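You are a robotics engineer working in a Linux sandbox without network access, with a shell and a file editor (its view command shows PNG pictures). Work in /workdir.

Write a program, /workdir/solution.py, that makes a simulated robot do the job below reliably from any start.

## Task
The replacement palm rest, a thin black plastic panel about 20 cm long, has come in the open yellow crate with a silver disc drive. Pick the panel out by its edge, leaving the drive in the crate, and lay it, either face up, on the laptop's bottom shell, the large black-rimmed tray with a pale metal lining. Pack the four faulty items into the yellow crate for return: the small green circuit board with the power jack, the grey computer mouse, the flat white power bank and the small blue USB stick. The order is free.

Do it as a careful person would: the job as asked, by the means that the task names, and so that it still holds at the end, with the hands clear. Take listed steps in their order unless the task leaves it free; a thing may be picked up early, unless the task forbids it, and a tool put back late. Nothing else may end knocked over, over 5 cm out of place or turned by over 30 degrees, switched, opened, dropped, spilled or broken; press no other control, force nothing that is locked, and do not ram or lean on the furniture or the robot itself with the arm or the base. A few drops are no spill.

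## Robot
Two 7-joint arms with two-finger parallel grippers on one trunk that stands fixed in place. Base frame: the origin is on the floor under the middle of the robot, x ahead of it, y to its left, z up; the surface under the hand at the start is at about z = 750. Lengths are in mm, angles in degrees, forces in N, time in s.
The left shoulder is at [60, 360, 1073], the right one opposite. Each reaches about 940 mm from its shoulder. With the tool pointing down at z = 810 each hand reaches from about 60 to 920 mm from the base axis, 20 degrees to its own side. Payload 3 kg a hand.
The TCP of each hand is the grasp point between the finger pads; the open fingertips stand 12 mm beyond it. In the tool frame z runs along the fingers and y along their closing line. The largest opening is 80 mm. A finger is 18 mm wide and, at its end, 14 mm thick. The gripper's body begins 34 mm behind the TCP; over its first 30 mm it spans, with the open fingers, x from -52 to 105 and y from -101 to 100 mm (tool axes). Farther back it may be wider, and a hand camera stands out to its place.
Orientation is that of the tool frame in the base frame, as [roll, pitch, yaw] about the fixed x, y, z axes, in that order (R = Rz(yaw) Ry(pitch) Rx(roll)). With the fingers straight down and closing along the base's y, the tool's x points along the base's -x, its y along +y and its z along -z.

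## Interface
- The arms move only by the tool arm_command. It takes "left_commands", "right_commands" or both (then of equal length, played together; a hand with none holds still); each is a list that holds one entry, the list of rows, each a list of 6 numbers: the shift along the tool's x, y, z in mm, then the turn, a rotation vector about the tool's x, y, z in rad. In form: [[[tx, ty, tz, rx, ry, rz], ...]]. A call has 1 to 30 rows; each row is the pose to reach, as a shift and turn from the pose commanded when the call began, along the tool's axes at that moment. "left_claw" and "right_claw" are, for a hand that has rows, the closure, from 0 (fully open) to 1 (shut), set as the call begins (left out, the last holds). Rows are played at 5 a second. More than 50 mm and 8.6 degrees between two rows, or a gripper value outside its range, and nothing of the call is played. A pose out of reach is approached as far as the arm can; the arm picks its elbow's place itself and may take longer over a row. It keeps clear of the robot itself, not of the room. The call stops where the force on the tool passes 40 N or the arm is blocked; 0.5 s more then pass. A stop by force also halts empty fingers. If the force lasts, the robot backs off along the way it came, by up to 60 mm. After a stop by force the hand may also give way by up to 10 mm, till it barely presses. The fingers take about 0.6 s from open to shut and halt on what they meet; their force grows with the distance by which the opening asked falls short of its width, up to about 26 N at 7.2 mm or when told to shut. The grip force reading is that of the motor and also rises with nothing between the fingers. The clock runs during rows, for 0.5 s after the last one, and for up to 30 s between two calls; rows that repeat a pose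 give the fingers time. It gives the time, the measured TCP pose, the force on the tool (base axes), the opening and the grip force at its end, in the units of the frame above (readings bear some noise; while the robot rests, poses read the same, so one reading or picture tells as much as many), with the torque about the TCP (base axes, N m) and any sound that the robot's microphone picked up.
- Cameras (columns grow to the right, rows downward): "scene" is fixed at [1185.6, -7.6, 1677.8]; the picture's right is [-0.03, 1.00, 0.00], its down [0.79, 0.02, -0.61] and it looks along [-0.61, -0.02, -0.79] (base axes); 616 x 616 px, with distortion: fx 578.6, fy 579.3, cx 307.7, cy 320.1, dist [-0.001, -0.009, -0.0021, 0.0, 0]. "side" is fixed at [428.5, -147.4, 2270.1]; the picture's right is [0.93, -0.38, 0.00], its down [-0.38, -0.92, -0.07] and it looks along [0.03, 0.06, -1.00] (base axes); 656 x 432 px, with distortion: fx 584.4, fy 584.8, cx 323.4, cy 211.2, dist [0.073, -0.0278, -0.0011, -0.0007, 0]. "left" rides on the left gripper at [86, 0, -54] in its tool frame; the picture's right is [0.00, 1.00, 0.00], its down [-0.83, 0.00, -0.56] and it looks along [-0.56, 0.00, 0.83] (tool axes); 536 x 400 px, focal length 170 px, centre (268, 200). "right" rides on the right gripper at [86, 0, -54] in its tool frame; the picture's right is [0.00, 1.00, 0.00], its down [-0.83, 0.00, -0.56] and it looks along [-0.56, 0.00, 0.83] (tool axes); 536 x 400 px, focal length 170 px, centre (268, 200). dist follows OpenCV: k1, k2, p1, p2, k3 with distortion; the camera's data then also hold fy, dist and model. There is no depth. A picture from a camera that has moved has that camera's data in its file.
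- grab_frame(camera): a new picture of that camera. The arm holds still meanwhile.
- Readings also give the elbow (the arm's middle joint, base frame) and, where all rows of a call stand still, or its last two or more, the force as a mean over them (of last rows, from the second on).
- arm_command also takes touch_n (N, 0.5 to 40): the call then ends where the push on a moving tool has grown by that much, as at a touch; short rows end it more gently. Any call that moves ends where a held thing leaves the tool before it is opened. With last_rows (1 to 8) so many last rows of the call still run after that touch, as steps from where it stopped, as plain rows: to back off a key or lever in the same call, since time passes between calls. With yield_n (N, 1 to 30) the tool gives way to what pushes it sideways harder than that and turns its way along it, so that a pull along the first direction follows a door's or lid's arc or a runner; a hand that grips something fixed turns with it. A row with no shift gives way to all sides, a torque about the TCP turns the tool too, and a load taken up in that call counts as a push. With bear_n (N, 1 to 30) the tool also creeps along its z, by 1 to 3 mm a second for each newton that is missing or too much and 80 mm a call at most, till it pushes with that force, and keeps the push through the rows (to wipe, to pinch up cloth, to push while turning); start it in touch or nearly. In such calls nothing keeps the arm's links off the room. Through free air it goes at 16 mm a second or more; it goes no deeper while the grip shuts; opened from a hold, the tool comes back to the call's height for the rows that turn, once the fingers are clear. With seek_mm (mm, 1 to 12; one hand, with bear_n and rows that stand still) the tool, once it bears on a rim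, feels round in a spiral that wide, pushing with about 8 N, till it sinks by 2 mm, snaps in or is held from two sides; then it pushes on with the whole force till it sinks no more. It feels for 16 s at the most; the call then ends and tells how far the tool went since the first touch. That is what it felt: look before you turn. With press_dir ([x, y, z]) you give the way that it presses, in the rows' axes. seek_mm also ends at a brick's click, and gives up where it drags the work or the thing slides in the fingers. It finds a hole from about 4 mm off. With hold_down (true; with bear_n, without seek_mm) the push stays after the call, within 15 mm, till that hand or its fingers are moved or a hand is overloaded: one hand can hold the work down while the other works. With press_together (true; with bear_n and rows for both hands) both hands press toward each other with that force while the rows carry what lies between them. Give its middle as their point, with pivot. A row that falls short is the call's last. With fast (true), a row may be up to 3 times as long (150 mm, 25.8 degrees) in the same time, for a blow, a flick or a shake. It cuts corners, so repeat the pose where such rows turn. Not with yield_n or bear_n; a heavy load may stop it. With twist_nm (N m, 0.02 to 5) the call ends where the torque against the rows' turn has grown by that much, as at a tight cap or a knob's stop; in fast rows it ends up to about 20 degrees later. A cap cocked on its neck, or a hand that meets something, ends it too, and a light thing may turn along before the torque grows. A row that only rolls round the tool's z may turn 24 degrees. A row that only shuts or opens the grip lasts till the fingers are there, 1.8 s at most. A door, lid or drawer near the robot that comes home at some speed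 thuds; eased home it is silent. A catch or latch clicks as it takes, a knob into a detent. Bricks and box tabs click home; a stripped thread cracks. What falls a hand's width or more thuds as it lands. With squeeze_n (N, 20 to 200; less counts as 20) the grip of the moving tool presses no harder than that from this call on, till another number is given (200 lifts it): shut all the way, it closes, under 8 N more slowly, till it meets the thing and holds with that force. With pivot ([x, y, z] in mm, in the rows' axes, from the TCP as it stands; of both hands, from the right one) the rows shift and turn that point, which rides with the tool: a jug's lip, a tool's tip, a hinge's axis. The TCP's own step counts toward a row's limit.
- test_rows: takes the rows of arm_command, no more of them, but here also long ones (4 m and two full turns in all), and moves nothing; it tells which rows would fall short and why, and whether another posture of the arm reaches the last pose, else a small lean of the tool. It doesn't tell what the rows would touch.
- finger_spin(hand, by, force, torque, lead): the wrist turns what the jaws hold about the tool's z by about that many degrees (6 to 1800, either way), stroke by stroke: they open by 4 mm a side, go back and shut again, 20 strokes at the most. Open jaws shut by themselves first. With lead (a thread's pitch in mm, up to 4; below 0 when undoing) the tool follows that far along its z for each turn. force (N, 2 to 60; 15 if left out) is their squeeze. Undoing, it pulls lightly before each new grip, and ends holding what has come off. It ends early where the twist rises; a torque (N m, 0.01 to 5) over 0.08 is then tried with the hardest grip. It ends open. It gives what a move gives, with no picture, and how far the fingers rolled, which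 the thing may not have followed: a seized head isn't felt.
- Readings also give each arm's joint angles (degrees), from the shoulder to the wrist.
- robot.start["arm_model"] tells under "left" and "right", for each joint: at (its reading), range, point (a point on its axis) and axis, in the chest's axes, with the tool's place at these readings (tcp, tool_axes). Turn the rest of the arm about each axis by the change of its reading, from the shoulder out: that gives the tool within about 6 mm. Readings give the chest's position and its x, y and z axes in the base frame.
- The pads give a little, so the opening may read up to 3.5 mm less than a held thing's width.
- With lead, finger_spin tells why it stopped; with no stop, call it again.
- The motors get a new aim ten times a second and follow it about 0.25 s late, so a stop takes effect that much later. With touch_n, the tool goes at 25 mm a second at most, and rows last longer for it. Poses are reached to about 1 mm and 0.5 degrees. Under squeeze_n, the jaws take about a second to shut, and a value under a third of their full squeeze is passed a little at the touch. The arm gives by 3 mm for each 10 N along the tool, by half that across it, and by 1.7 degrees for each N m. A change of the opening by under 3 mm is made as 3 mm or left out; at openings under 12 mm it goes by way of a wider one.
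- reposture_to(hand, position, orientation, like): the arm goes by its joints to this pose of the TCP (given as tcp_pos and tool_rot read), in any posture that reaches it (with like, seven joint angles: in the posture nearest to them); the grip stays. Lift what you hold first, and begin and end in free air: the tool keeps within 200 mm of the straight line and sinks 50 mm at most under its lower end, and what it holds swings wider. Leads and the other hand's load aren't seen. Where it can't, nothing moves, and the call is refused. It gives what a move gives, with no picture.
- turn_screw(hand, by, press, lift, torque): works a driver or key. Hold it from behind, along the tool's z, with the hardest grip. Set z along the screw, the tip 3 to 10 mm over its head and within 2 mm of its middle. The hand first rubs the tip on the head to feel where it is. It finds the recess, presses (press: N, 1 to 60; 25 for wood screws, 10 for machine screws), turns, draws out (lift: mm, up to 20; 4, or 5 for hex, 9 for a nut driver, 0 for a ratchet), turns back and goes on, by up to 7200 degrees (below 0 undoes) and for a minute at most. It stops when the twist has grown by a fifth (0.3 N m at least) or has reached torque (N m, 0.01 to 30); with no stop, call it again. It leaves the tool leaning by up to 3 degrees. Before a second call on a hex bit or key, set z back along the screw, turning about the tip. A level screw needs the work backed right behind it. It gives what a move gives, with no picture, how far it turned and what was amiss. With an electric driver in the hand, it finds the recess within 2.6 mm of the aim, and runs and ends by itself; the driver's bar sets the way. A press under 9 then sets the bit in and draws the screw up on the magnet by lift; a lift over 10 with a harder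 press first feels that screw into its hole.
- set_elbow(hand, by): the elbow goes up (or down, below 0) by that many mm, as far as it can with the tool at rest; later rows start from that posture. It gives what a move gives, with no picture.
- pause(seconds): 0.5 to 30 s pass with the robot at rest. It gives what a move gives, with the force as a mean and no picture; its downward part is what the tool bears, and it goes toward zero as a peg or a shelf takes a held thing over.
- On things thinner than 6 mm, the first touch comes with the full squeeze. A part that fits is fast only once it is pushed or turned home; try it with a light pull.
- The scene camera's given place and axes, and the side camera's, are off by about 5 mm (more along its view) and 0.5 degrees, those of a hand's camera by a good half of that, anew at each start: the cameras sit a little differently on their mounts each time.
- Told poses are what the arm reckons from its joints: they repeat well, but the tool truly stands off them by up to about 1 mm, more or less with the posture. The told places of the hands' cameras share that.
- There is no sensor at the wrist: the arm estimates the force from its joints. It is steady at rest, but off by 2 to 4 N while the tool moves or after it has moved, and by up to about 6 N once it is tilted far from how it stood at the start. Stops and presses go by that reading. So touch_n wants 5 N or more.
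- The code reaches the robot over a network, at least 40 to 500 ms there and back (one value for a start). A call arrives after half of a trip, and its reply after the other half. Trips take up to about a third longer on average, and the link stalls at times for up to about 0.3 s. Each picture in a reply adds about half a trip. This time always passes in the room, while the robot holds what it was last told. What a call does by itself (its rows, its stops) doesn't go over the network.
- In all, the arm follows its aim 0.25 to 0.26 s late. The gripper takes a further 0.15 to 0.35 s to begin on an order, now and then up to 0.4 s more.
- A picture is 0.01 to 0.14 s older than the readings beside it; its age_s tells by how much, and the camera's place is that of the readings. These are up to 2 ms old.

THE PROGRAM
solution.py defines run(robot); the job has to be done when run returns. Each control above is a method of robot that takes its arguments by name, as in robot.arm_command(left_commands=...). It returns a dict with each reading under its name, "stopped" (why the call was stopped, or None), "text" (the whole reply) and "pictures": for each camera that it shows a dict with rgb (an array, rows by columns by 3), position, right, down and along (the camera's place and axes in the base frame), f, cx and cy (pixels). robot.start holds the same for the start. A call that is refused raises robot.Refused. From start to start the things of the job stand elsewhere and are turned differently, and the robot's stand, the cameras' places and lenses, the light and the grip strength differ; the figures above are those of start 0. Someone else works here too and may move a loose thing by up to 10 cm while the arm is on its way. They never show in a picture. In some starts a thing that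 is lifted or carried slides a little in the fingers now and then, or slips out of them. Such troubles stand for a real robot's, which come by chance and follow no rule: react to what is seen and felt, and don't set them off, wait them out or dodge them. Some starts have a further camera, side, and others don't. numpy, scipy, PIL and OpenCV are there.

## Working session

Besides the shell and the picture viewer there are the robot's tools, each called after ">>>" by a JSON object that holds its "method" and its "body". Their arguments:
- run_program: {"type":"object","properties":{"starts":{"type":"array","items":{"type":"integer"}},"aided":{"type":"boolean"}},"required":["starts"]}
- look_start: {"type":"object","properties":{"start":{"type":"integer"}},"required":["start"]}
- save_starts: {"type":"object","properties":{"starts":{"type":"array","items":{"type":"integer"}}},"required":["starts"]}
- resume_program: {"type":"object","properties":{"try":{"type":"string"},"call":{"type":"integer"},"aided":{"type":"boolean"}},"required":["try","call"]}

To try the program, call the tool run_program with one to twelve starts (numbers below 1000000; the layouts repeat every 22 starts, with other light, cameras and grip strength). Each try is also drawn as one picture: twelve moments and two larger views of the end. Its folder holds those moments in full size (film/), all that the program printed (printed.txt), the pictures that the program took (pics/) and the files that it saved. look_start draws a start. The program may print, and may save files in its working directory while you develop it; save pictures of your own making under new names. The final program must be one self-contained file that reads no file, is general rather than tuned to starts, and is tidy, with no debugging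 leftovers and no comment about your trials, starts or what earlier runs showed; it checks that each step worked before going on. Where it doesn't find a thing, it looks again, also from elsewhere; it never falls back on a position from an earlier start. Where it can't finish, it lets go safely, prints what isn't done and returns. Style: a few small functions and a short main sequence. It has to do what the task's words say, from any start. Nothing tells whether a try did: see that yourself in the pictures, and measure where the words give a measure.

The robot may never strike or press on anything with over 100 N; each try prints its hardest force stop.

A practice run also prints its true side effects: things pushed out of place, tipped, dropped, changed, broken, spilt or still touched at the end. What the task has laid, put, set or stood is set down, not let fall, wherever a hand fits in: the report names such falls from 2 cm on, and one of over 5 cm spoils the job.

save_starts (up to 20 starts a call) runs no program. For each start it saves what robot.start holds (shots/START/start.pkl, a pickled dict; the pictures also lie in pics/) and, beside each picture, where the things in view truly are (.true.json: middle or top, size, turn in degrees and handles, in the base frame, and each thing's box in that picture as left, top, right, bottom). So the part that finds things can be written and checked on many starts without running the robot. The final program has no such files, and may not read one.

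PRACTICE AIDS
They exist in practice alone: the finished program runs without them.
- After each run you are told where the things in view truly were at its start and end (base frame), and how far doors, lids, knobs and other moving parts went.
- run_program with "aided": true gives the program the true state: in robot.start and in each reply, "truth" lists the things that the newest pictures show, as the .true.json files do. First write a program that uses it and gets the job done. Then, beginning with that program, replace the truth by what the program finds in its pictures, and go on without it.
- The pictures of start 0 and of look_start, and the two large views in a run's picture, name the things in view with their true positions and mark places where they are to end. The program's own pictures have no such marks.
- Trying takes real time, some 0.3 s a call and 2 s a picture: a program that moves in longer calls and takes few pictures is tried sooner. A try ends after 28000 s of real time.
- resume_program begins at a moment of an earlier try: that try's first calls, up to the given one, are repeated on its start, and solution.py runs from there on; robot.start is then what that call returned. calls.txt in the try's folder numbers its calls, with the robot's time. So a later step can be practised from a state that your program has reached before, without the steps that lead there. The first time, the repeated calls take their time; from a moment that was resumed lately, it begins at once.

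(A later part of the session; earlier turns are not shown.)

```bash
cd /workdir; cat src/f_panel.py src/g_pack.py
```

```text
# ---------------------------------------------------------------- what is known of the bench

CRATE_INSIDE = 70.5
CRATE_WALLS = [([CRATE_INSIDE, -CRATE_Y, 0], [CRATE_X, CRATE_Y, CRATE_RIM]), ([-CRATE_INSIDE, -CRATE_Y, 0], [-CRATE_X, CRATE_Y, CRATE_RIM]),
               ([-CRATE_X, 109, 0], [CRATE_X, CRATE_Y, CRATE_RIM]), ([-CRATE_X, -CRATE_Y, 0], [CRATE_X, -113, CRATE_FRONT + 8])]
PANEL = [block([-PANEL_X, -PANEL_Y, 0], [PANEL_X, 70, PANEL_THICK]), block([-46, 70, 0], [PANEL_X, PANEL_Y, PANEL_THICK]),
         block([-67, 70, 0], [-46, 86, PANEL_THICK])]


@dataclass
class Scene:
    """Where things were last seen: the crate, the panel at it and the drive on that; flat things by their shape;
    and what is in or beside the crate, as solids in its frame."""
    crate: np.ndarray = None
    panel: np.ndarray = None
    drive: np.ndarray = None
    places: dict = field(default_factory=dict)
    packed: dict = field(default_factory=dict)
    beside: list = field(default_factory=list)

    def walls(self):
        return [block(low, high, self.crate) for low, high in CRATE_WALLS + self.beside]

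    def solids(self, but=None):
        return [BENCH, *self.walls(), *(shape.solid(T) for shape, T in self.places.items() if shape is not but)]

    def in_crate(self, points):
        return np.all(abs(apply(inv(self.crate), points))[..., :2] < [CRATE_X, CRATE_Y], -1)

    def outside(self, points):
        return ~self.in_crate(points)


# ---------------------------------------------------------------- the panel

# A frame on each edge of the panel, x pointing out and z out of the lipped face; then the same from the plain face.
EDGES = spin(Z, 90.0 * np.arange(4)) @ shift([PANEL_X, PANEL_Y] * 2)
EDGES = np.concatenate([EDGES, EDGES @ shift(z=PANEL_THICK) @ spin(X, 180)])
# Across the crate, height and tilt of the panel's lower edge, as the drive is eased down the far wall to the floor.
RAMP = np.array([(59, 150, 0), (59, 120, 8), (59, 100, 14), (58, 86, 20), (54, 60, 33), (49, 35, 46), (42, 10, 56), (0, 7, 70), (-40, 7, 80), (-40, 150, 80)])
PANEL_OPENING, SHELL_FLOOR, CARRY = 32, 22, 1100


def ramp(crate, edge, wall, keys=RAMP):
    return crate @ spin(Z, wall) @ shift(keys[:, 0], 0, keys[:, 1]) @ spin(Y, keys[:, 2]) @ inv(EDGES[edge])


def way_out(keys, edge):
    """The last of the ramp's poses; over the lipped edge the panel leaves corner last, to pass the drive's eject button."""
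    if edge % 4 != 1:
        return [*keys]
    corner = pose([*PANEL_OUTLINE[2], 0])
    askew = shift(6) @ corner @ spin(Z, -14) @ inv(corner)
    return [*keys[:-1], shift(z=30) @ keys[-2] @ askew, keys[-1] @ askew]


def panel_routes(scene):
    """Ways to take the panel away and leave the drive: each as the panel's key poses and a cost."""
    crate, panel = scene.crate, scene.panel
    edges = inv(crate) @ panel @ EDGES
    upward = np.nonzero(edges[:, 2, 2] > 0)[0]
    if abs(panel[2, 2]) > 0.9:
        if scene.drive is None:
            return [([panel, shift(z=60) @ panel], 0)]
        routes = []
        for edge, wall, lift in itertools.product(upward, (0, 180), (22, 70, 120)):
            keys, lifted = ramp(crate, edge, wall), shift(z=lift) @ panel
            cost = 0.08 * lift + 0.03 * norm(offset(panel, keys[0])[3:]) + (3, 6, 3, 0)[edge % 4]
            routes.append(([panel, lifted, raised(keys[0], lifted[2, 3]), *way_out(keys, edge)], cost))
        return routes
    edge = upward[edges[upward, 2, 3].argmin()]
    foot, wall = edges[edge, :3, 3], 180 * (edges[edge, 0, 0] < 0)
    if scene.in_crate(apply(crate, foot)):
        behind = RAMP[RAMP[:, 0] < max(foot[0] * np.cos(np.radians(wall)) - 15, -30)][-3:]
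        behind[:, 1] = behind[:, 1].clip(foot[2])
        return [([panel, shift(z=3) @ panel, *way_out(ramp(crate, edge, wall, behind), edge)], 0)]
    slope = -(crate @ edges[edge])[:3, 0]
    return [([panel, pose(10 * unit(slope + Z)) @ panel, pose(160 / slope[2] * slope) @ panel], 0)]


def panel_grips():
    """Pinches all round the panel's edge, as tool poses in its frame, and their costs."""
    edge, along, angle, depth, roll = combinations(range(4), np.arange(-90, 91, 15), np.arange(-60, 61, 10), [11, 20], [-90, 90])
    grips = EDGES[edge.astype(int)] @ shift(-depth, along, PANEL_THICK / 2) @ spin(Z, angle) @ spin(Y, -90) @ spin(Z, roll)
    pads = np.float32(apply(grips, [[-8, 0, -2], [8, 0, -2], [0, 0, 10]])[..., :2])
    inside = np.array([[cv2.pointPolygonTest(np.float32(PANEL_OUTLINE), point, True) for point in pad] for pad in pads]).min(1)
    good = (inside > 3) & (clearance(grips, hand(PANEL_OPENING), PANEL) > 5)
    return grips[good], (0.06 * abs(along) + 0.08 * abs(angle) + 0.5 * (9 - inside).clip(0) + 0.3 * (depth - 11))[good]


def panel_paths(scene):
    """Tool paths that come down beside the panel, pinch it and take it away, with their costs, grips and routes."""
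    grips, grip_costs = panel_grips()
    near = scene.panel @ grips @ shift(z=-40)
    inward = np.concatenate([raised(near, HIGH)[:, None], blend(raised(near, HIGH), near, 8), blend(near, scene.panel @ grips, 3)], 1)
    load = [] if scene.drive is None else [DRIVE.solid(scene.drive)]
    way_in = clearance(inward, hand(PANEL_OPENING - 4), scene.solids() + load).min(1)
    paths, costs, plans = [], [], []
    for keys, cost in panel_routes(scene):
        outward, room = path_through(keys, 25, 8)[None] @ grips[:, None], way_in.copy()
        for poses in outward.swapaxes(0, 1)[::-1]:
            free = room > 2
            room[free] = np.minimum(room[free], clearance(poses[free], hand(PANEL_THICK), scene.solids()))
        for n in np.nonzero(room > 2)[0]:
            paths.append(np.concatenate([inward[n], outward[n]]))
            costs.append(cost + grip_costs[n] + 1.5 * (10 - min(room[n], 10)))
            plans.append((grips[n], keys, room[n]))
    return paths, costs, plans


def lay_paths(scene, grip):
    """Tool paths that stand the panel's far edge on the shell, then lower its near edge on the open lower finger."""
    far = (EDGES[:4, :3, 0] @ grip[:3, 2]).argmax()
    depth, paths, costs = 2 * (PANEL_X, PANEL_Y)[far % 2], [], []
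    for edge, yaw, aside, tilt in itertools.product((far, far + 4), (0, 90, 180, 270), (0, -40, 40), (30, 40)):
        foot, held = scene.places[SHELL] @ shift(aside, 0, SHELL_FLOOR) @ spin(Z, yaw) @ shift(depth / 2 - 6), inv(EDGES[edge]) @ grip
        standing, down = foot @ spin(Y, tilt) @ held, -np.sign(held[2, 1])
        tip = shift(0, 40 * down, 12)
        low = foot @ shift(18 - depth, np.clip(held[1, 3], -50, 50), 25) @ spin(Y, 55 + 90) @ spin(Z, -90 * down)
        release = path_through([standing @ tip, low, foot @ shift(-36) @ inv(foot) @ low], 20, 8) @ inv(tip)
        way_down = blend(raised(standing, CARRY), standing, 10)
        path = np.concatenate([raised(standing, CARRY)[None], way_down, release, blend(release[-1], raised(release[-1], 1000), 5)])
        room = min(clearance(way_down, hand(PANEL_THICK), scene.solids()).min(), clearance(path[11:], hand(80), scene.solids(but=SHELL)).min())
        paths.append(path)
        costs.append(0.06 * abs(aside) + 0.3 * (tilt - 30) + 2 * (yaw % 180 > 0) + (15 - min(room, 15)) if room > 3 else np.inf)
    return paths, costs


def take_panel(arms, scene):
    """Pinch the panel's edge and take it away from the crate and the drive; gives the arm and its grip."""
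    paths, costs, plans = panel_paths(scene)
    arm, n = approach(arms, paths, costs, scene.solids())
    path, arm.source = paths[n], None
    arm.grip(PANEL_OPENING)
    arm.follow([path[7]])
    if arm.feel(path[8:12:3]):
        raise Setback('something is in the way to the panel')
    if not 5 < arm.grip(0) < 16:
        raise Setback('the fingers missed the panel')
    scene.panel = scene.drive = None
    arm.follow(path[12:], 13, 2.5)
    return arm, plans[n][0]


def lay_panel(arm, scene, grip):
    paths, costs = lay_paths(scene, grip)
    path = paths[approach([arm], paths, costs, scene.solids())[1]]
    arm.follow([shift(z=45) @ path[10]])
    arm.feel([shift(z=-4) @ path[10]])
    if arm.width < 5:
        raise Setback('the panel slipped out')
    arm.grip(80)
    arm.follow(path[12:-5], 8, 3)
    arm.follow(path[-1:])


def shift_panel(arms, scene):
    """Take the panel, lying flat, by the strip between its edge and its window, and lay it in the middle of the shell."""
    side, flip, yaw = combinations([90, 270], [90, 270], [0, 180])
    grips = spin(Z, side) @ shift(61, 0, 14) @ spin(Z, flip) @ DOWN
    starts, ends = scene.places[PALM_REST] @ grips, scene.places[SHELL] @ shift(z=SHELL_FLOOR + 3) @ spin(Z, yaw) @ grips
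    paths = [path_through([raised(A, HOVER), A, raised(A, 930), raised(B, 930), B], 40, 10) for A, B in zip(starts, ends)]
    solids = scene.solids(but=PALM_REST)
    costs = [0 if clearance(raised(A, 800)[None], hand(80), scene.walls())[0] > 2 else np.inf for A in starts]
    arm, n = approach(arms, paths, costs, solids)
    arm.follow([shift(z=45) @ starts[n]])
    arm.feel([starts[n]])
    arm.source = starts[n]
    if not 40 < arm.grip(0) < 66:
        raise Setback('the fingers missed the panel')
    del scene.places[PALM_REST]
    arm.follow([raised(starts[n], 930), raised(ends[n], 930), shift(z=30) @ ends[n]], 25, 5)
    arm.feel([ends[n]])
    arm.grip(80)
    arm.rise(HOVER)


def prop_drive(arms, scene):
    """Where the drive leans on the panel outside the crate, push its foot in so far that the crate's wall will hold it up."""
    x, y, _ = apply(inv(scene.crate), scene.drive[:3, 3])
    wall = scene.crate @ shift(np.sign(x) * CRATE_X, y) @ spin(Z, 180 * (x > 0))
    start, end = (wall @ shift(-out, 0, 7) @ DOWN @ spin(Y, -20) @ shift(z=-12) for out in (135, 68))
    arm, _ = approach(arms, [path_through([raised(start, HOVER + 50), start, end], 30, 8)], [0], scene.solids())
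    arm.grip(0)
    arm.follow([shift(z=25) @ start])
    arm.feel([start])
    arm.feel([end])
    arm.follow([start, raised(start, HOVER + 50)], 20)
    arm.grip(80)
    scene.beside = [([np.sign(x) * CRATE_X, y - 75, 0], [np.sign(x) * (CRATE_X + 65), y + 75, CRATE_RIM - 10])]

# ---------------------------------------------------------------- the faulty items

def level_under(points, solids):
    """The height in the crate of whatever lies under each point."""
    level = np.full(points.shape[:-1], CRATE_FLOOR)
    for T, half in solids:
        over = np.all(abs(apply(inv(T), points))[..., :2] < half[:2], -1)
        level = np.where(over, np.maximum(level, T[2, 3] + half[2]), level)
    return level


@functools.cache
def deepest_poses(opening):
    """Tool poses in the crate's frame with the gripper along it and the camera over a side wall, each as deep as it goes."""
    wall, across, along, pitch = combinations([0, 180], np.arange(-20, 45, 4), np.arange(-71, 2, 6), [0, 8, 16, 24])
    tools, heights = shift(y=along) @ spin(Z, wall) @ shift(-across) @ DOWN @ spin(Y, pitch), np.arange(18, 80, 2)[:, None]
    walls = [(T, half + [3, 2, 0]) for T, half in (block(low, high) for low, high in CRATE_WALLS)]
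    floor = ((clearance(shift(z=heights) @ tools, hand(opening), walls) < 0.5) * heights).max(0) + 2
    return (shift(z=floor.clip(18)) @ tools)[floor < 78]


def stow_paths(scene, shape, grips):
    """For each grip, some tool paths from above the crate to where the thing is let go, and their costs."""
    _, half = shape.solid(np.eye(4))
    opening = min(round(2 * half @ abs(grips[0, :3, 1])) + 8, 80)
    tools, packed = deepest_poses(opening), scene.packed.values()
    places, fingers = tools @ inv(grips)[:, None], apply(tools, grid([-10, 10], [-opening / 2 - 17, opening / 2 + 17], [12]).reshape(-1, 3))
    corners = apply(places, grid([-1, -0.5, 0, 0.5, 1], [-1, 0, 1], [0, 2]).reshape(-1, 3) * half)
    middles, under = (places @ pose(half * Z))[..., :3, 3], level_under(corners, packed)
    early = np.maximum((under - corners[..., 2]).max(-1), (level_under(fingers, packed) - fingers[..., 2]).max(-1)).clip(0)
    fall, room = middles[..., 2] + early - half[2] - level_under(middles, packed), CRATE_INSIDE - abs(corners[..., 0]).max(-1)
    tight, slopes = half[0] > CRATE_INSIDE - 5, np.degrees(np.arcsin(places[..., 2, 0]))
    cost = 0.2 * fall + (fall - 17).clip(0) + 0.1 * abs(slopes) + 0.25 * under.max(-1) + 0.15 * np.ptp(under, axis=-1)
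    across, along = (33, -65) if half[0] < 40 else (0, 0)
    cost += 0.3 * abs(abs(middles[..., 0]) - across) + 0.25 * abs(middles[..., 1] - along)
    cost[room < (-1.5 if tight else 5)] = np.inf
    best = np.concatenate([np.argsort(np.where(side * tools[:, 0, 0] > 0, cost, np.inf))[:, :10] for side in (-1, 1)], 1)
    chosen = np.arange(len(grips))[:, None], best
    steeper = tight * (np.copysign(np.maximum(abs(slopes[chosen]), 34), slopes[chosen]) - slopes[chosen])
    entries = places[chosen] @ pose(half * Z) @ spin(Y, -steeper) @ pose(-half * Z) @ grips[:, None]
    entries = scene.crate @ shift(z=early[chosen] + 6 + 1.2 * abs(steeper)) @ entries
    tops = raised(entries, HOVER + 30)
    paths = np.concatenate([tops[:, :, None], blend(tops, entries, 6), blend(entries, scene.crate @ tools[best], 3)], 2)
    way_in = clearance(paths[:, :, 3:9], hand(opening), scene.walls()).min(-1)
    return paths, np.where(way_in > 2, cost[chosen] + (5 - way_in).clip(0), np.inf)


def pick_paths(scene, shape):
    """Tool paths that come down round the thing, with their costs, and for each the grip and the thing's width in it."""
    paths, costs, plans = [], [], []
    place, (_, half) = scene.places[shape], shape.solid(np.eye(4))
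    for quarter, width, length in ((0, shape.width, shape.length), (90, 2 * half[0], shape.width)):
        if width > 70:
            continue
        reach = min(length / 2 - 9, 30)
        yaw, along, pitch = combinations([quarter, quarter + 180], np.linspace(-reach, reach, 1 + 2 * int(reach / 7)), [-12, 0, 15, 30, 45])
        tips = spin(Z, yaw) @ shift(along, 0, 2.5 + 9 * abs(np.sin(np.radians(pitch))))
        aims = DOWN @ spin(Y, pitch) @ shift(z=-12)
        stowing = stow_paths(scene, shape, tips @ aims)[1].min(1)
        for skew in (0, -15, 15, -30, 30) if width < 45 else (0, -10, 10) if width < 65 else (0,):
            tools = place @ tips @ spin(Z, skew) @ aims
            ways = np.concatenate([raised(tools, HOVER)[:, None], blend(raised(tools, HOVER), tools, 8)], 1)
            parts = hand(min(width + 30, 80))
            room = np.minimum(clearance(ways, parts, scene.solids(but=shape)[1:]).min(1), 3 * clearance(tools, parts, [shape.solid(place)]) + (width > 45) * abs(skew))
            cost = stowing + 0.12 * abs(pitch) + 0.1 * abs(along) + 0.3 * abs(skew) + 0.08 * quarter + (15 - room).clip(0)
            paths += list(ways)
            costs += list(np.where((room > 3) & (clearance(tools, parts, [BENCH]) > 2), cost, np.inf))
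            plans += [(grip, width) for grip in tips @ aims]
    return paths, costs, plans


def pick(arms, scene, shape):
    """Grip a thing on the bench and lift it; gives the arm and its grip."""
    paths, costs, plans = pick_paths(scene, shape)
    arm, n = approach(arms, paths, costs, scene.solids())
    tool, (grip, width) = paths[n][-1], plans[n]
    arm.follow([shift(z=shape.height + 15) @ tool], 25)
    place, score = find_shape([arm.view()], shape, scene.places[shape], (12, 12), angles=(-5, 0, 5))
    if arm.doubt < 2 and (score < 0.4 * shape.sure or np.any(abs(offset(place, scene.places[shape])) > [14, 7, 1, 1, 1, 8])):
        raise Setback(f'the {shape.name} has moved')
    if width < 50:
        arm.grip(width + 30)
    if arm.feel([tool]) and arm.pose[2, 3] > tool[2, 3] + 3:
        raise Setback(f'the fingers came down on something beside the {shape.name}')
    arm.source = tool
    if not max(width - 16, 5) < arm.grip(0) < width + 6:
        raise Setback(f'the fingers missed the {shape.name}')
    arm.follow([shift(z=30) @ tool, raised(tool, HOVER)], 25)
    return arm, grip


def stow(arm, scene, shape, grip):
    """Lower the held thing into the crate until it rests or the hand goes no deeper, and let it go."""
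    held = arm.width
    for _ in range(3):
        paths, costs = stow_paths(scene, shape, grip[None])
        path = paths[0, approach([arm], paths[0], costs[0], [BENCH, *scene.walls()])[1]]
        if not crate_has_moved(arm, scene):
            break
    else:
        raise Setback('the crate does not stay in place')
    arm.follow([raised(path[6], TABLE + CRATE_RIM + 75)], 25)
    arm.feel(path[6::3])
    if arm.pose[2, 3] > TABLE + CRATE_RIM - 25:
        raise Setback(f'the {shape.name} caught on the way into the crate')
    if arm.width < min(held - 8, held / 2):
        raise Setback(f'the {shape.name} slipped out')
    del scene.places[shape]
    arm.grip(min(arm.width + 10, 80))
    arm.follow([shift(z=10) @ arm.pose, raised(shift(z=10) @ path[6], arm.pose[2, 3] + 10), path[0]], 20, 5)
    arm.grip(80)
```

```bash
cd /workdir; cat src/h_main.py dev/hook.py dev/lg dev/rv.py dev/env.py dev/off.py
```

```text
# ---------------------------------------------------------------- looking for things

def survey(arms, scene):
    """Look the bench over, calibrating the hand cameras on the way, and note where things seem to be."""
    views = []
    for arm in arms:
        pictures = [arm.robot.start['pictures'][arm.name]]
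        for x, y, distance, elevation, azimuth in ((450, 330, 450, 84, 0), (720, 120, 400, 62, -15), (450, 40, 420, 76, -30)):
            aim(arm, [x, arm.side * y, TABLE], distance, elevation, arm.side * azimuth)
            pictures.append(arm.picture())
        arm.mount = camera_mount(pictures)
        views += [View(picture, arm.mount) for picture in pictures[1:]]
    scene.crate, support = find_crate(views)
    if support < 4:
        raise Setback('the crate is not to be seen')
    for shape in (SHELL, *ITEMS):
        plane, span = (shift(780, 0, TABLE), (220, 250)) if shape is SHELL else (shift(480, 0, TABLE), (300, 680))
        place, score = find_shape(views, shape, plane, span, scene.outside)
        if score > 0.8 * shape.sure:
            scene.places[shape] = place
    place, score = find_shape(views, DRIVE, scene.crate, (260, 300), lambda points: scene.outside(points) & (points[..., 0] < 560))
    if score > 1.7 * DRIVE.sure:
        scene.places[DRIVE] = place


def look(arm, target, distance, elevation, azimuth):
    """A list with the view of the target from about there, or an empty one if the arm can't get there."""
    try:
        aim(arm, target, distance, elevation, azimuth)
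        return [arm.view()]
    except Setback:
        if arm.state['stopped']:
            raise
        return []


def locate_crate(arms, scene):
    """Find the crate from several sides, and from others if need be; gives the views."""
    for aside in (0, 25, -25):
        views = [view for arm in arms for distance, elevation, azimuth in ((320, 66, 10), (320, 80, -50), (340, 56, -95))
                 for view in look(arm, apply(scene.crate, 100 * Z), distance, elevation, arm.side * azimuth + aside)]
        crate, support = find_crate(views) if len(views) > 1 else (None, 0)
        if support > 8:
            scene.crate = crate
            return views
    raise Setback('the crate is not to be seen')


def crate_has_moved(arm, scene):
    crate, support = fit_crate([arm.view()], scene.crate)
    moved = support < 8 or np.any(abs(offset(crate, scene.crate)) > [4, 6, 1, 1, 1, 2.5])
    if moved:
        locate_crate([arm], scene)
    return moved


def upper_face(panel):
    return panel @ (shift(z=PANEL_THICK) if panel[2, 2] > 0 else spin(X, 180))


def locate_panel(arms, scene):
    """Find the panel on, in or at the crate, and the drive on it; tells whether the panel is there."""
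    views = locate_crate(arms[::-1], scene)
    panel, support = find_panel(views, scene.crate)
    if abs(panel[2, 2]) < 0.99:
        face = upper_face(panel)
        for arm in arms:
            views += look(arm, face[:3, 3], 280, 58, np.degrees(np.arctan2(-face[1, 2], -face[0, 2])) - 20 * arm.side)
        panel, support = find_panel(views, scene.crate)
    if support < 22 or clearance(panel[None], PANEL, scene.walls())[0] > 12:
        return False
    place, score = find_shape(views, DRIVE, upper_face(panel), (50, 50), angles=range(0, 90, 3))
    scene.panel, scene.drive = panel, place if score > DRIVE.sure else None
    return True


def search(arms, scene, shape, spot):
    """Look at one spot of the bench for a flat thing; gives its likeliest place there and the score."""
    views = look(arms[int(spot[1] < scene.crate[1, 3])], [*spot, TABLE], 250 + shape.length / 2, 76, 0)
    find = find_flat_panel if shape is PALM_REST else find_shape
    return find(views, shape, shift(*spot, TABLE), (200, 200), scene.outside) if views else (None, 0)


def locate(arms, scene, shape, expected, looks=9):
    """Look for a flat thing where it is expected, and then at ever farther spots; tells whether it was found."""
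    spots = grid([420, 680], [-450, -150, 150, 450]).reshape(-1, 2)
    scene.places.pop(shape, None)
    for spot in [expected[:2, 3], *spots[np.argsort(norm(spots - expected[:2, 3], axis=1))]][:looks]:
        place, score = search(arms, scene, shape, spot)
        if score > 0.7 * shape.sure and norm(place[:2, 3] - spot) > 100:
            place, score = search(arms, scene, shape, place[:2, 3])
        if score > shape.sure:
            scene.places[shape] = place
            return True
    return False


def see_packed(arms, scene, shape):
    """Look into the crate for a thing and note where it lies; tells whether it is there."""
    arm = min(arms, key=lambda arm: arm.pose[2, 3])
    views = look(arm, apply(scene.crate, [0, -25, 20]), 290, 82, np.degrees(np.arctan2(-arm.pose[1, 0], -arm.pose[0, 0])))
    tinted = replace(shape, colour=lambda view: view.sat < 0.2) if shape in (BANK, MOUSE) else shape
    finds = [find_shape(views, tinted, scene.crate @ shift(z=level), (50, 100)) for level in (4, 20, 40) if views]
    place, score = max(finds, key=lambda find: find[1], default=(None, 0))
    if score < 0.6 * shape.sure:
        return False
    place = inv(scene.crate) @ place
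    place[2, 3] = level_under(place[:3, 3], scene.packed.values())
    scene.packed[shape] = shape.solid(place)
    return True


# ---------------------------------------------------------------- the job

def panel_is_laid(scene):
    return PALM_REST in scene.places and np.all(abs(offset(scene.places[SHELL], scene.places[PALM_REST])[:2]) < [62, 35])


def fetch_panel(arms, scene):
    """Take the panel from the crate to the shell, after making the drive safe if it leans on the panel outside."""
    if scene.drive is not None and abs(scene.panel[2, 2]) < 0.9 and scene.outside(scene.panel[:3, 3]) and not scene.beside:
        prop_drive(arms, scene)
        if not locate_panel(arms, scene):
            raise Setback('the panel is not to be seen')
    arm, grip = take_panel(arms, scene)
    lay_panel(arm, scene, grip)


def move_panel(arms, scene):
    """Get the panel onto the shell, from wherever it is by now."""
    if SHELL not in scene.places and not locate(arms, scene, SHELL, shift(300) @ scene.crate):
        raise Setback('the shell is not to be seen')
    shell = scene.places[SHELL]
    if not (arms[0].doubt and scene.panel is None and locate(arms, scene, PALM_REST, shell, 2)):
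        if locate_panel(arms, scene):
            fetch_panel(arms, scene)
        locate(arms, scene, PALM_REST, shell)
    if PALM_REST in scene.places and not panel_is_laid(scene):
        shift_panel(arms, scene)
        locate(arms, scene, PALM_REST, shell, 2)
    if not panel_is_laid(scene):
        raise Setback('the panel is not seen on the shell')


def check_drive(arms, scene):
    locate_crate([arms[int(scene.crate[1, 3] < 0)]], scene)
    if not see_packed(arms, scene, DRIVE):
        print('The drive is not seen lying in the crate; it is left where it is.')


def pack(arms, scene, shape):
    """Get a thing into the crate; it may be there already, if it has slipped out over it."""
    if locate(arms, scene, shape, scene.places.get(shape, scene.crate)):
        arm, grip = pick(arms, scene, shape)
        stow(arm, scene, shape, grip)
    if not see_packed(arms, scene, shape):
        raise Setback(f'the {shape.name} is not seen in the crate')


def attempt(job, arms, *details):
    """Try a job a few times, with ever more variety in the choice of ways; tells whether it was done."""
    for doubt in (0, 1, 8, 16, 24):
        for arm in arms:
            arm.doubt = doubt
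        try:
            job(arms, *details)
            return True
        except Setback as setback:
            print(f'Setback: {setback}')
        for arm in arms:
            with contextlib.suppress(Setback):
                arm.let_go()
    return False


def run(robot):
    arms, scene = [Arm(robot, 'left'), Arm(robot, 'right')], Scene()
    arms[0].other, arms[1].other = arms[::-1]
    if not attempt(survey, arms, scene):
        print('Not done: anything, as the crate was not found.')
        return
    if not attempt(move_panel, arms, scene):
        print('Not done: laying the panel on the shell.')
    attempt(check_drive, arms, scene)
    for shape in ITEMS:
        if not attempt(pack, arms, scene, shape):
            print(f'Not done: packing the {shape.name}.')
    for arm in arms:
        with contextlib.suppress(Setback):
            arm.park()


# ======== development hook
import time as _time, pickle as _pickle, traceback as _tb
np.set_printoptions(precision=1, suppress=True, linewidth=200)
_L = open('log.txt', 'w'); _T0 = _time.time(); _S = {'truth': {}, 'n': 0, 'time': 0, 'pic': 0}
def log(*a): print('%6.1f %4.0f #%d' % (_S['time'], _time.time() - _T0, _S['n']), *a, file=_L, flush=True)
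def _p(T): return np.r_[T[:3, 3], Rotation.from_matrix(T[:3, :3]).as_euler('xyz', degrees=True)]
_N = {'USB stick': 'usb stick', 'circuit board': 'power jack board', 'power bank': 'power bank', 'mouse': 'computer mouse', 'shell': 'laptop bottom shell', 'drive': 'disc drive'}
def _tr(n):
    t = _S['truth'].get(n); return t and (t['centre'], t.get('yaw'), t.get('tilt'))
def _inhand(o, h):
    T = pose(np.array(o[h + '_tcp_pos']), Rotation.from_euler('xyz', o[h + '_tool_rot'], degrees=True).as_matrix())
    if o[h + '_finger_force'] < 8 or o[h + '_gripper_width'] < 3: _S[h] = None; return
    c = [(norm(np.subtract(t['centre'], T[:3, 3])), t) for t in o.get('truth', []) if t['name'] in ('palm rest', 'usb stick', 'power jack board', 'power bank', 'computer mouse')]
    if not c: return
    t = min(c, key=lambda x: x[0])[1]; r = apply(inv(T), t['centre'])
    if _S.get(h) is None or norm(r - _S[h]) > 2.5: log('      INHAND', t['name'], r, 'tilt', t['tilt']); _S[h] = r
class _Rob:
    def __init__(s, r): s.r = r; s.start = r.start; s.Refused = r.Refused; s.see(r.start)
    def see(s, o):
        for t in o.get('truth', []) or []:
            old = _S['truth'].get(t['name'])
            if old and 'centre' in t and norm(np.subtract(old['centre'], t['centre'])) > 2.5 and (t['centre'][2] < 905 or 'drive' in t['name']): log('      truth moved', t['name'], old['centre'], '->', t['centre'], t.get('yaw'), t.get('tilt'))
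            if old and 'drive' in t['name'] and abs(old.get('now', 0) - t.get('now', 0)) > 0.3: log('      TRAY', t['name'], t['now'])
            _S['truth'][t['name']] = t
    def __getattr__(s, name):
        def f(**k):
            try: o = getattr(s.r, name)(**k)
            except s.r.Refused as e: log('    REFUSED', name, str(e)[:200]); raise
            _S['n'] += 1; _S['time'] = o.get('time', _S['time']); s.see(o)
            h = k.get('hand') or ('left' if 'left_commands' in k else 'right')
            if name in ('arm_command', 'reposture_to'):
                log('     ', name[:3], h[0], len(k.get(h + '_commands', [[]])[0]), np.array(o[h + '_tcp_pos']), np.array(o[h + '_tool_rot']).round(), 'w', o[h + '_gripper_width'], 'F', o[h + '_contact_force'], 'q', np.array(o[h + '_joint angles']).round().astype(int), 'like %s' % np.round(k['like']) if 'like' in k else '', o['stopped'] or '')
                _inhand(o, h)
            elif name == 'grab_frame': _S['pic'] += 1
            else: log('     ', name, k)
            return o
        return f
def _wrap(name, show):
    g = globals(); f = g[name]
    def w(*a, **k):
        r = f(*a, **k); log(name, show(a, r)); return r
    g[name] = w
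_wrap('find_crate', lambda a, r: (_p(r[0]), round(r[1], 1), _tr('parts bin')))
_wrap('find_panel', lambda a, r: (_p(r[0] @ shift(z=6.5)), round(r[1], 1), _tr('palm rest')))
_wrap('find_shape', lambda a, r: (a[1].name, _p(r[0])[[0, 1, 2, 5]], round(float(r[1]), 2), _tr(_N.get(a[1].name, 'palm rest')), 'pic', _S['pic']))
_wrap('find_flat_panel', lambda a, r: (_p(r[0])[[0, 1, 2, 5]], round(float(r[1]), 2), _tr('palm rest'), 'pic', _S['pic']))
_wrap('see_packed', lambda a, r: (a[2].name, r))
_wrap('take_panel', lambda a, r: (r[1][:2, 3], r[1][:2, 2]))
_wrap('pick', lambda a, r: (r[0].name, inv(r[1])[:3, 3], np.degrees(np.arcsin(r[1][2, 0])).round()))
_wrap('camera_mount', lambda a, r: r)
_wrap('best_ways', lambda a, r: (len(a[1]), len(r), r and (round(r[0][0], 1), round(float(a[2][r[0][1]]), 1), r[0][2].name, r[0][3] is not None)))
_fc = fit_crate
def fit_crate(v, g):
    r = _fc(v, g)
    if len(v) == 1: log('fit_crate', offset(g, r[0]), round(r[1], 1), _p(r[0])[[0, 1, 5]], _tr('parts bin'))
    return r
_print = print
def print(*a, **k):
    if 'file' not in k: log('PRINT', *a)
    _print(*a, **k)
_run = run
def run(robot):
    try: _run(_Rob(robot))
    except Exception: log(_tb.format_exc()); _print(_tb.format_exc()[-600:])
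    _print('sim %.0f s, real %.0f s' % (_S['time'], _time.time() - _T0))
#!/bin/bash
# lg RUN [grep -v pattern]
sed 's/stopped in row/row/; s/: the force on the tool changed.*/ TOUCH/; s/np.float64//g; s/array//g; s/\.0\([],]\)/\1/g; s/  */ /g' /workdir/runs/$1/log.txt | grep -v -e 'best_ways (15' -e 'best_ways (1,' -e grab_frame -e 'drive tray' | cut -c1-190
from env import *
import json,re
def rview(run,name,mount=None):
    j=json.load(open(f'/workdir/runs/{run}/pics/{name}.json')); j['rgb']=cv2.imread(f'/workdir/runs/{run}/pics/{name}.png')[:,:,::-1].copy()
    if mount is None:
        L=[l for l in open(f'/workdir/runs/{run}/log.txt') if 'camera_mount' in l]
        mount=np.array(re.findall(r'-?\d+\.\d*',L[int('right' in name)].split('camera_mount')[1]),float)
    v=View(j,mount); v.raw=j['rgb']; v.name=run+'/'+name; return v
import sys,time,pickle,glob
from ds import data,T,sheet,boxsegs
import os
for f in sorted(glob.glob('/workdir/src/*.py')): exec(compile(open(f).read(),f,'exec'))
np.set_printoptions(precision=2,suppress=True,linewidth=200)
HANDS=("left","right"); inverse=inv
def views(D):
    m={h:camera_mount([v for v in D['views'] if v['hand']==h][:4]) for h in HANDS}
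    V=[]
    for v in D['views']:
        w=View(v,m[v['hand']]); w.tag=v['tag']; w.hand=v['hand']; w.raw=v['rgb']; V.append(w)
    return V
def draw(v,items,c,r=100,s=3):
    u=v.project(np.asarray(c,float)).round(); M=np.array([[s,0,-(u[0]-r)*s],[0,s,-(u[1]-r)*s]],float)
    im=cv2.warpAffine(np.clip(v.rgb*210,0,255).astype(np.uint8),M,(2*r*s,2*r*s),flags=cv2.INTER_CUBIC)
    for pts,col in items:
        p=(v.project(pts)-u+r)*s; h=cv2.convexHull(p.astype(np.float32))
        cv2.polylines(im,[(h*16).astype(np.int32)],True,col,1,cv2.LINE_AA,4)
    return im
def shellT(t): return pose([*t['laptop bottom shell']['centre'][:2],785],turn(Z,90))
from env import *
F=pickle.load(open('/workdir/dev/fits.pkl','rb'))
NAMES={STICK:'usb stick',BOARD:'power jack board',BANK:'power bank',MOUSE:'computer mouse',SHELL:'laptop bottom shell'}
def tpose(sh,o): return shift(*o['centre'][:2],o['foot_top_z'][0] if sh is DRIVE else 750)@spin(Z,o['yaw']+(90. if sh in(BANK,MOUSE) else 0.))
class Fake:
    def __init__(s,start): s.start=start
def setup(s):
    D=data(s); t=T(D); sc=Scene(*F[s])
    for sh,n in NAMES.items(): sc.places[sh]=tpose(sh,t[n])
    if t['disc drive']['tilt']<5:
        if t['disc drive']['centre'][2]>800: sc.drive=tpose(DRIVE,t['disc drive'])
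        else: sc.places[DRIVE]=tpose(DRIVE,t['disc drive'])
    r=Fake(D['start']); return t,sc,[Arm(r,h) for h in HANDS]
```

```bash
cd /workdir; ls runs | tail -30; dev/lg 020_start13 | grep -v -e ' arm ' | tail -60
```

```text
015_start48
015_start49
015_start50
015_start51
015_start52
015_start53
015_start54
016_start55
016_start56
016_start57
016_start58
016_start59
016_start60
016_start61
016_start62
016_start63
016_start64
016_start65
017_start2
018_start1
018_start11
018_start8
019_start0
019_start16
019_start5
019_start6
020_start13
020_start18
020_start22
020_start6
 297.2 420 #137 best_ways (25, 17, ((2.7), 2.6, 'left', False))
 299.4 425 #140 find_shape ('power bank', ([435.8, 371.7, 750. , 161. ]), 0.84, ([434, 372, 758], 72, 0), 'pic', 30)
 299.4 426 #140 best_ways (90, 11, ((28.6), 27.9, 'left', False))
 304.6 434 #143 find_shape ('power bank', ([435.8, 371.7, 750. , 162. ]), 0.44, ([434, 372, 758], 72, 0), 'pic', 31)
 309.2 439 #145 INHAND power bank [-24.8 0.9 -2.9] tilt 0
 320.6 454 #151 best_ways (25, 17, ((7.8), 7.8, 'left', False))
 322.8 458 #154 find_shape ('power bank', ([434.8, 372. , 750. , 160. ]), 0.88, ([433, 372, 758], 71, 0), 'pic', 32)
 322.8 459 #154 best_ways (90, 11, ((26.1), 25.4, 'left', False))
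 327.8 466 #157 find_shape ('power bank', ([434.5, 371.1, 750. , 161. ]), 0.46, ([433, 372, 758], 71, 0), 'pic', 33)
 332.4 473 #159 INHAND power bank [-24.3 0.2 -3.6] tilt 0
 335.1 478 #160 pick ('left', ([-29.5, -0. , 3.1]), (30.0))
 335.1 478 #160 best_ways (20, 10, ((42.6), 21.1, 'left', True))
 338.3 484 #162 rep l 0 [ 369.5 25. 1120. ] [180. 4. 118.] w 67.6 F [2.6, 0.5, -1.4] q [ 14 -23 30 133 14 64 -26] like [ 2. -18. 45. 143. 19. 47. -28.] 
 342.2 491 #165 rep l 0 [ 364.4 21.8 1119.7] [180. 4. 118.] w 67.6 F [3.1, -0.2, -1.5] q [ 15 -23 29 133 14 64 -24] like [ 2. -18. 45. 143. 19. 47. -28.] 
 344.8 495 #167 INHAND power bank [-24.6 0.8 -1.1] tilt 30
 344.8 496 #168 fit_crate [-1.4 -1. 0. 0. 0. 0.3] 33.6 [377.8 0.9 118.8] ([377, 2, 812], 118, 0)
 351.5 507 #170 truth moved power bank [407, 19, 954] -> [408, 18, 849] 29.0 29
 354.8 513 #171 truth moved power bank [408, 18, 849] -> [407, 19, 796] 29.0 2
 357.0 515 #172 truth moved power bank [407, 19, 796] -> [407, 19, 791] 29.0 2
 362.8 522 #174 best_ways (25, 24, ((6.5), 6.3, 'left', False))
 364.1 525 #176 find_shape ('power bank', ([413.4, 12.8, 754. , 119.5]), 0.66, ([407, 19, 791], 29, 2), 'pic', 35)
 364.1 525 #176 find_shape ('power bank', ([412.6, 12.4, 770. , 118.5]), 0.91, ([407, 19, 791], 29, 2), 'pic', 35)
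 364.1 525 #176 find_shape ('power bank', ([407.8, 21.1, 790. , 118.5]), 0.87, ([407, 19, 791], 29, 2), 'pic', 35)
 364.1 525 #176 see_packed ('power bank', True)
 364.1 526 #176 best_ways (25, 21, ((0.2), 0, 'right', False))
 374.3 539 #180 find_shape ('mouse', ([ 413., -518., 750., 175.]), 0.84, ([413, -518, 769], -95, 0), 'pic', 36)
 374.3 540 #180 best_ways (270, 16, ((26.3), 21.9, 'right', False))
 379.8 549 #183 find_shape ('mouse', ([ 413.9, -519.1, 750. , 174. ]), 0.77, ([413, -518, 769], -95, 0), 'pic', 37)
 385.2 555 #185 INHAND computer mouse [ 4.2 0.4 -1.4] tilt 0
 387.9 561 #186 pick ('right', ([-1.2, -0. , 16.7]), (15.0))
 387.9 561 #186 best_ways (20, 20, ((23.2), 20.1, 'right', False))
 391.3 567 #188 truth moved computer mouse [412, -519, 1012] -> [321, -184, 120] 167.0 115
 393.2 570 #189 truth moved computer mouse [321, -184, 120] -> [820, 4, 18] 47.0 176
 395.7 573 #190 best_ways (25, 22, ((1.5), 0.5, 'right', False))
 397.8 578 #192 find_shape ('mouse', ([ 206.9, -464.4, 750. , 10. ]), 0.03, ([820, 4, 18], 47, 175), 'pic', 38)
 397.8 578 #192 best_ways (25, 18, ((0.5), 0.5, 'right', False))
 399.6 580 #194 find_shape ('mouse', ([ 218. , -461.7, 750. , 175. ]), 0.01, ([820, 4, 18], 47, 175), 'pic', 39)
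 399.6 580 #194 best_ways (25, 24, ((0.9), 0.5, 'right', False))
 402.5 585 #196 find_shape ('mouse', ([ 775., -518., 750., 1.]), 0.31, ([820, 4, 18], 47, 175), 'pic', 40)
 402.5 585 #196 best_ways (25, 17, ((6.5), 6.4, 'right', False))
 404.3 589 #198 find_shape ('mouse', ([ 776.9, -537.8, 750. , 3. ]), 0.38, ([820, 4, 18], 47, 175), 'pic', 41)
 404.3 590 #198 best_ways (270, 23, ((21.8), 18.9, 'right', False))
 409.0 598 #201 find_shape ('mouse', ([ 787.9, -537.4, 750. , -3. ]), 0.2, ([820, 4, 18], 47, 175), 'pic', 42)
 413.5 604 #203 PRINT Setback: the fingers came down on something beside the mouse
 418.8 614 #206 best_ways (25, 17, ((9.2), 9.1, 'right', False))
 420.9 618 #209 find_shape ('mouse', ([ 776.8, -520.8, 750. , 178. ]), 0.39, ([820, 4, 18], 47, 175), 'pic', 43)
 420.9 619 #209 best_ways (270, 24, ((22.1), 19.3, 'right', False))
 425.7 628 #212 find_shape ('mouse', ([ 788.8, -520.2, 750. , 178. ]), 0.23, ([820, 4, 18], 47, 175), 'pic', 44)
 430.2 636 #214 PRINT Setback: the fingers came down on something beside the mouse
 435.4 644 #217 best_ways (25, 17, ((6.4), 6.3, 'right', False))
 437.4 649 #220 find_shape ('mouse', ([ 776.7, -537.8, 750. , 4. ]), 0.38, ([820, 4, 18], 47, 175), 'pic', 45)
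 437.4 650 #220 best_ways (270, 22, ((26.4), 23.5, 'right', False))
 442.4 658 #223 find_shape ('mouse', ([ 781. , -538.9, 750. , -1. ]), 0.22, ([820, 4, 18], 47, 175), 'pic', 46)
 446.9 666 #225 PRINT Setback: the fingers came down on something beside the mouse
 452.1 675 #228 best_ways (25, 17, ((16.1), 16.1, 'right', False))
 454.2 679 #231 find_shape ('mouse', ([ 777.6, -521.7, 750. , 3. ]), 0.42, ([820, 4, 18], 47, 175), 'pic', 47)
 454.2 680 #231 best_ways (270, 22, ((22.5), 19.8, 'right', False))
 459.2 688 #234 find_shape ('mouse', ([ 782.6, -521.5, 750. , 1. ]), 0.19, ([820, 4, 18], 47, 175), 'pic', 48)
 463.6 693 #236 PRINT Setback: the fingers came down on something beside the mouse
 468.8 700 #239 PRINT Not done: packing the mouse.
```

```bash
cd /workdir; dev/lg 020_start18 | grep -v -e ' arm ' | tail -90
```

```text
 174.2 258 #72 best_ways (260, 20, ((19.6), 17.2, 'left', False))
 182.1 266 #74 truth moved usb stick [459, 185, 754] -> [416, 143, 754] -93.0 0
 182.1 267 #75 truth moved usb stick [416, 143, 754] -> [401, 127, 754] -93.0 0
 182.1 267 #75 find_shape ('USB stick', ([479.8, 173.8, 750. , 90. ]), 0, ([401, 127, 754], -93, 0), 'pic', 19)
 182.1 267 #75 PRINT Setback: the USB stick has moved
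 187.9 275 #78 best_ways (25, 24, ((0.9), 0.5, 'left', False))
 192.0 282 #81 find_shape ('USB stick', ([401.2, 132.8, 750. , 87. ]), 0.8, ([401, 127, 754], -93, 0), 'pic', 20)
 192.0 282 #81 best_ways (260, 0, [])
 192.0 282 #81 best_ways (25, 23, ((2.7), 2.6, 'left', False))
 194.5 288 #83 find_shape ('USB stick', ([400.2, 132.8, 750. , 90. ]), 0.79, ([401, 127, 754], -93, 0), 'pic', 21)
 194.5 288 #83 best_ways (260, 0, [])
 194.5 288 #83 best_ways (25, 23, ((7.8), 7.8, 'left', False))
 196.7 291 #85 find_shape ('USB stick', ([401.2, 132.8, 750. , 88. ]), 0.78, ([401, 127, 754], -93, 0), 'pic', 22)
 196.7 292 #85 best_ways (260, 0, [])
 196.7 292 #85 best_ways (25, 23, ((8.0), 7.9, 'left', False))
 198.9 297 #87 find_shape ('USB stick', ([401.2, 132.8, 750. , 89. ]), 0.8, ([401, 127, 754], -93, 0), 'pic', 23)
 198.9 297 #87 best_ways (260, 0, [])
 198.9 297 #87 PRINT Not done: packing the USB stick.
 198.9 297 #87 best_ways (25, 18, ((1.0), 0, 'left', False))
 201.2 301 #89 find_shape ('circuit board', ([360., 170., 750., 66.]), 0.94, ([360, 170, 757], 66, 0), 'pic', 24)
 201.2 303 #89 best_ways (440, 23, ((25.3), 22.8, 'right', False))
 218.2 324 #94 find_shape ('circuit board', ([359.5, 171.3, 750. , 65. ]), 0.85, ([360, 170, 757], 66, 0), 'pic', 25)
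 223.0 330 #96 INHAND power jack board [0.3 0.3 9.3] tilt 0
 225.8 335 #97 pick ('right', ([-1.2, -0. , 16.7]), (15.0))
 225.8 335 #97 best_ways (20, 13, ((17.4), 15.5, 'right', False))
 230.4 347 #100 fit_crate [ 1.5 -0.1 0. 0. 0. 0. ] 36.6 [482.8 -24. 62.2] ([480, -25, 812], 62, 0)
 239.2 363 #102 truth moved power jack board [507, -78, 942] -> [508, -78, 785] -28.0 7
 241.4 366 #103 truth moved power jack board [508, -78, 785] -> [510, -79, 770] -38.0 19
 246.9 373 #105 best_ways (25, 24, ((0.1), 0, 'right', False))
 248.3 377 #107 find_shape ('circuit board', ([512.5, -78.6, 754. , 142.2]), 0.7, ([510, -79, 770], -38, 19), 'pic', 27)
 248.3 377 #107 find_shape ('circuit board', ([510.4, -78.7, 770. , 142.2]), 0.63, ([510, -79, 770], -38, 19), 'pic', 27)
 248.3 377 #107 find_shape ('circuit board', ([506.2, -77.6, 790. , 142.2]), 0.5, ([510, -79, 770], -38, 19), 'pic', 27)
 248.3 377 #107 see_packed ('circuit board', True)
 248.3 377 #107 best_ways (25, 24, ((0.3), 0, 'left', False))
 259.4 391 #111 find_shape ('power bank', ([540., 381., 750., 1.]), 0.93, ([541, 380, 758], -89, 0), 'pic', 28)
 259.4 392 #111 best_ways (90, 13, ((22.2), 19.8, 'left', False))
 271.4 405 #115 find_shape ('power bank', ([533. , 379.9, 750. , -1. ]), 0.69, ([541, 380, 758], -89, 0), 'pic', 29)
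 276.3 413 #117 INHAND power bank [-14.9 -0.1 11. ] tilt 0
 279.0 419 #118 pick ('left', ([-13.8, -0. , 19.4]), (-12.0))
 279.0 419 #118 best_ways (20, 17, ((26.3), 23.3, 'left', False))
 283.2 429 #121 fit_crate [0.7 0.6 0. 0. 0. 0.5] 23.3 [481.8 -24.4 62.7] ([480, -25, 812], 62, 0)
 292.0 445 #123 truth moved power bank [481, -25, 934] -> [482, -25, 794] -28.0 13
 292.0 445 #123 truth moved power jack board [510, -79, 770] -> [513, -77, 775] -52.0 14
 295.6 453 #125 truth moved power bank [482, -25, 794] -> [480, -25, 786] -27.0 11
 301.2 459 #127 best_ways (25, 24, ((0.1), 0, 'left', False))
 302.4 462 #129 find_shape ('power bank', ([476.6, -27. , 754. , 64.2]), 0.87, ([480, -25, 786], -27, 11), 'pic', 31)
 302.4 463 #129 find_shape ('power bank', ([479.8, -25.2, 770. , 64.2]), 0.93, ([480, -25, 786], -27, 11), 'pic', 31)
 302.4 463 #129 find_shape ('power bank', ([487.1, -15.6, 790. , 64.2]), 0.64, ([480, -25, 786], -27, 11), 'pic', 31)
 302.4 463 #129 see_packed ('power bank', True)
 302.4 463 #129 best_ways (25, 22, ((0.3), 0, 'right', False))
 313.7 479 #133 find_shape ('mouse', ([ 473.9, -255. , 750. , 21. ]), 0.67, ([472, -254, 769], -68, 0), 'pic', 32)
 313.7 480 #133 best_ways (270, 29, ((17.4), 14.2, 'right', False))
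 319.0 486 #136 find_shape ('mouse', ([ 473.9, -255. , 750. , 21. ]), 0.56, ([472, -254, 769], -68, 0), 'pic', 33)
 324.7 492 #138 INHAND computer mouse [-3. 0.8 -3.5] tilt 1
 327.4 496 #139 truth moved computer mouse [473, -255, 769] -> [434, -263, 780] -59.0 83
 335.7 508 #143 best_ways (25, 22, ((0.6), 0.5, 'right', False))
 338.3 511 #146 find_shape ('mouse', ([ 434.9, -275. , 750. , 0. ]), 0.22, ([434, -263, 780], -59, 83), 'pic', 34)
 338.3 511 #146 best_ways (25, 22, ((0.6), 0.5, 'right', False))
 340.5 515 #148 find_shape ('mouse', ([ 438., -266., 750., 0.]), 0.36, ([434, -263, 780], -59, 83), 'pic', 35)
 340.5 515 #148 best_ways (25, 19, ((0.6), 0.5, 'right', False))
 342.7 520 #150 find_shape ('mouse', ([ 452.2, -252.2, 750. , 175. ]), 0.18, ([434, -263, 780], -59, 83), 'pic', 36)
 342.7 520 #150 best_ways (25, 18, ((0.6), 0.5, 'right', False))
 345.4 526 #152 find_shape ('mouse', ([ 441., -253., 750., -3.]), 0.28, ([434, -263, 780], -59, 83), 'pic', 37)
 345.4 526 #152 best_ways (25, 20, ((0.6), 0.5, 'right', False))
 348.3 531 #154 find_shape ('mouse', ([ 438., -275., 750., 0.]), 0.21, ([434, -263, 780], -59, 83), 'pic', 38)
 348.3 531 #154 best_ways (25, 24, ((0.9), 0.5, 'right', False))
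 351.4 537 #156 find_shape ('mouse', ([ 765., -200., 750., 0.]), 0.12, ([434, -263, 780], -59, 83), 'pic', 39)
 351.4 537 #156 best_ways (25, 24, ((0.7), 0.5, 'right', False))
 354.6 543 #158 find_shape ('mouse', ([ 825., -519., 750., 1.]), 0.23, ([434, -263, 780], -59, 83), 'pic', 40)
 354.6 543 #158 best_ways (25, 14, ((7.6), 6.4, 'right', False))
 356.9 548 #160 find_shape ('mouse', ([ 826.9, -538.8, 750. , 2. ]), 0.37, ([434, -263, 780], -59, 83), 'pic', 41)
 356.9 549 #160 best_ways (270, 17, ((16.6), 11.4, 'right', False))
 361.7 555 #163 find_shape ('mouse', ([ 838.9, -538.4, 750. , -3. ]), 0.14, ([434, -263, 780], -59, 83), 'pic', 42)
 366.5 563 #165 PRINT Setback: the fingers came down on something beside the mouse
 371.7 570 #168 best_ways (25, 14, ((10.8), 9.1, 'right', False))
 373.9 575 #171 find_shape ('mouse', ([ 826.8, -521.8, 750. , 178. ]), 0.38, ([434, -263, 780], -59, 83), 'pic', 43)
 373.9 576 #171 best_ways (270, 16, ((16.7), 11.8, 'right', False))
 378.8 583 #174 find_shape ('mouse', ([ 842. , -520.1, 750. , 180. ]), 0.19, ([434, -263, 780], -59, 83), 'pic', 44)
 383.6 590 #176 PRINT Setback: the fingers came down on something beside the mouse
 389.2 599 #179 best_ways (25, 14, ((7.7), 6.3, 'right', False))
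 391.5 604 #182 find_shape ('mouse', ([ 827.7, -538.7, 750. , 3. ]), 0.38, ([434, -263, 780], -59, 83), 'pic', 45)
 391.5 605 #182 best_ways (270, 14, ((20.5), 16.5, 'right', False))
 396.6 614 #185 find_shape ('mouse', ([ 820.9, -523.1, 750. , -0. ]), 0.21, ([434, -263, 780], -59, 83), 'pic', 46)
 401.3 622 #187 PRINT Setback: the fingers came down on something beside the mouse
 406.8 632 #190 best_ways (25, 14, ((17.8), 16.1, 'right', False))
 409.1 638 #193 find_shape ('mouse', ([ 828.7, -521.7, 750. , 2. ]), 0.39, ([434, -263, 780], -59, 83), 'pic', 47)
 409.1 639 #193 best_ways (270, 13, ((17.4), 12.3, 'right', False))
 414.1 646 #196 find_shape ('mouse', ([ 840.7, -521.3, 750. , 0. ]), 0.19, ([434, -263, 780], -59, 83), 'pic', 48)
 418.9 652 #198 PRINT Setback: the fingers came down on something beside the mouse
 424.5 661 #201 PRINT Not done: packing the mouse.
```

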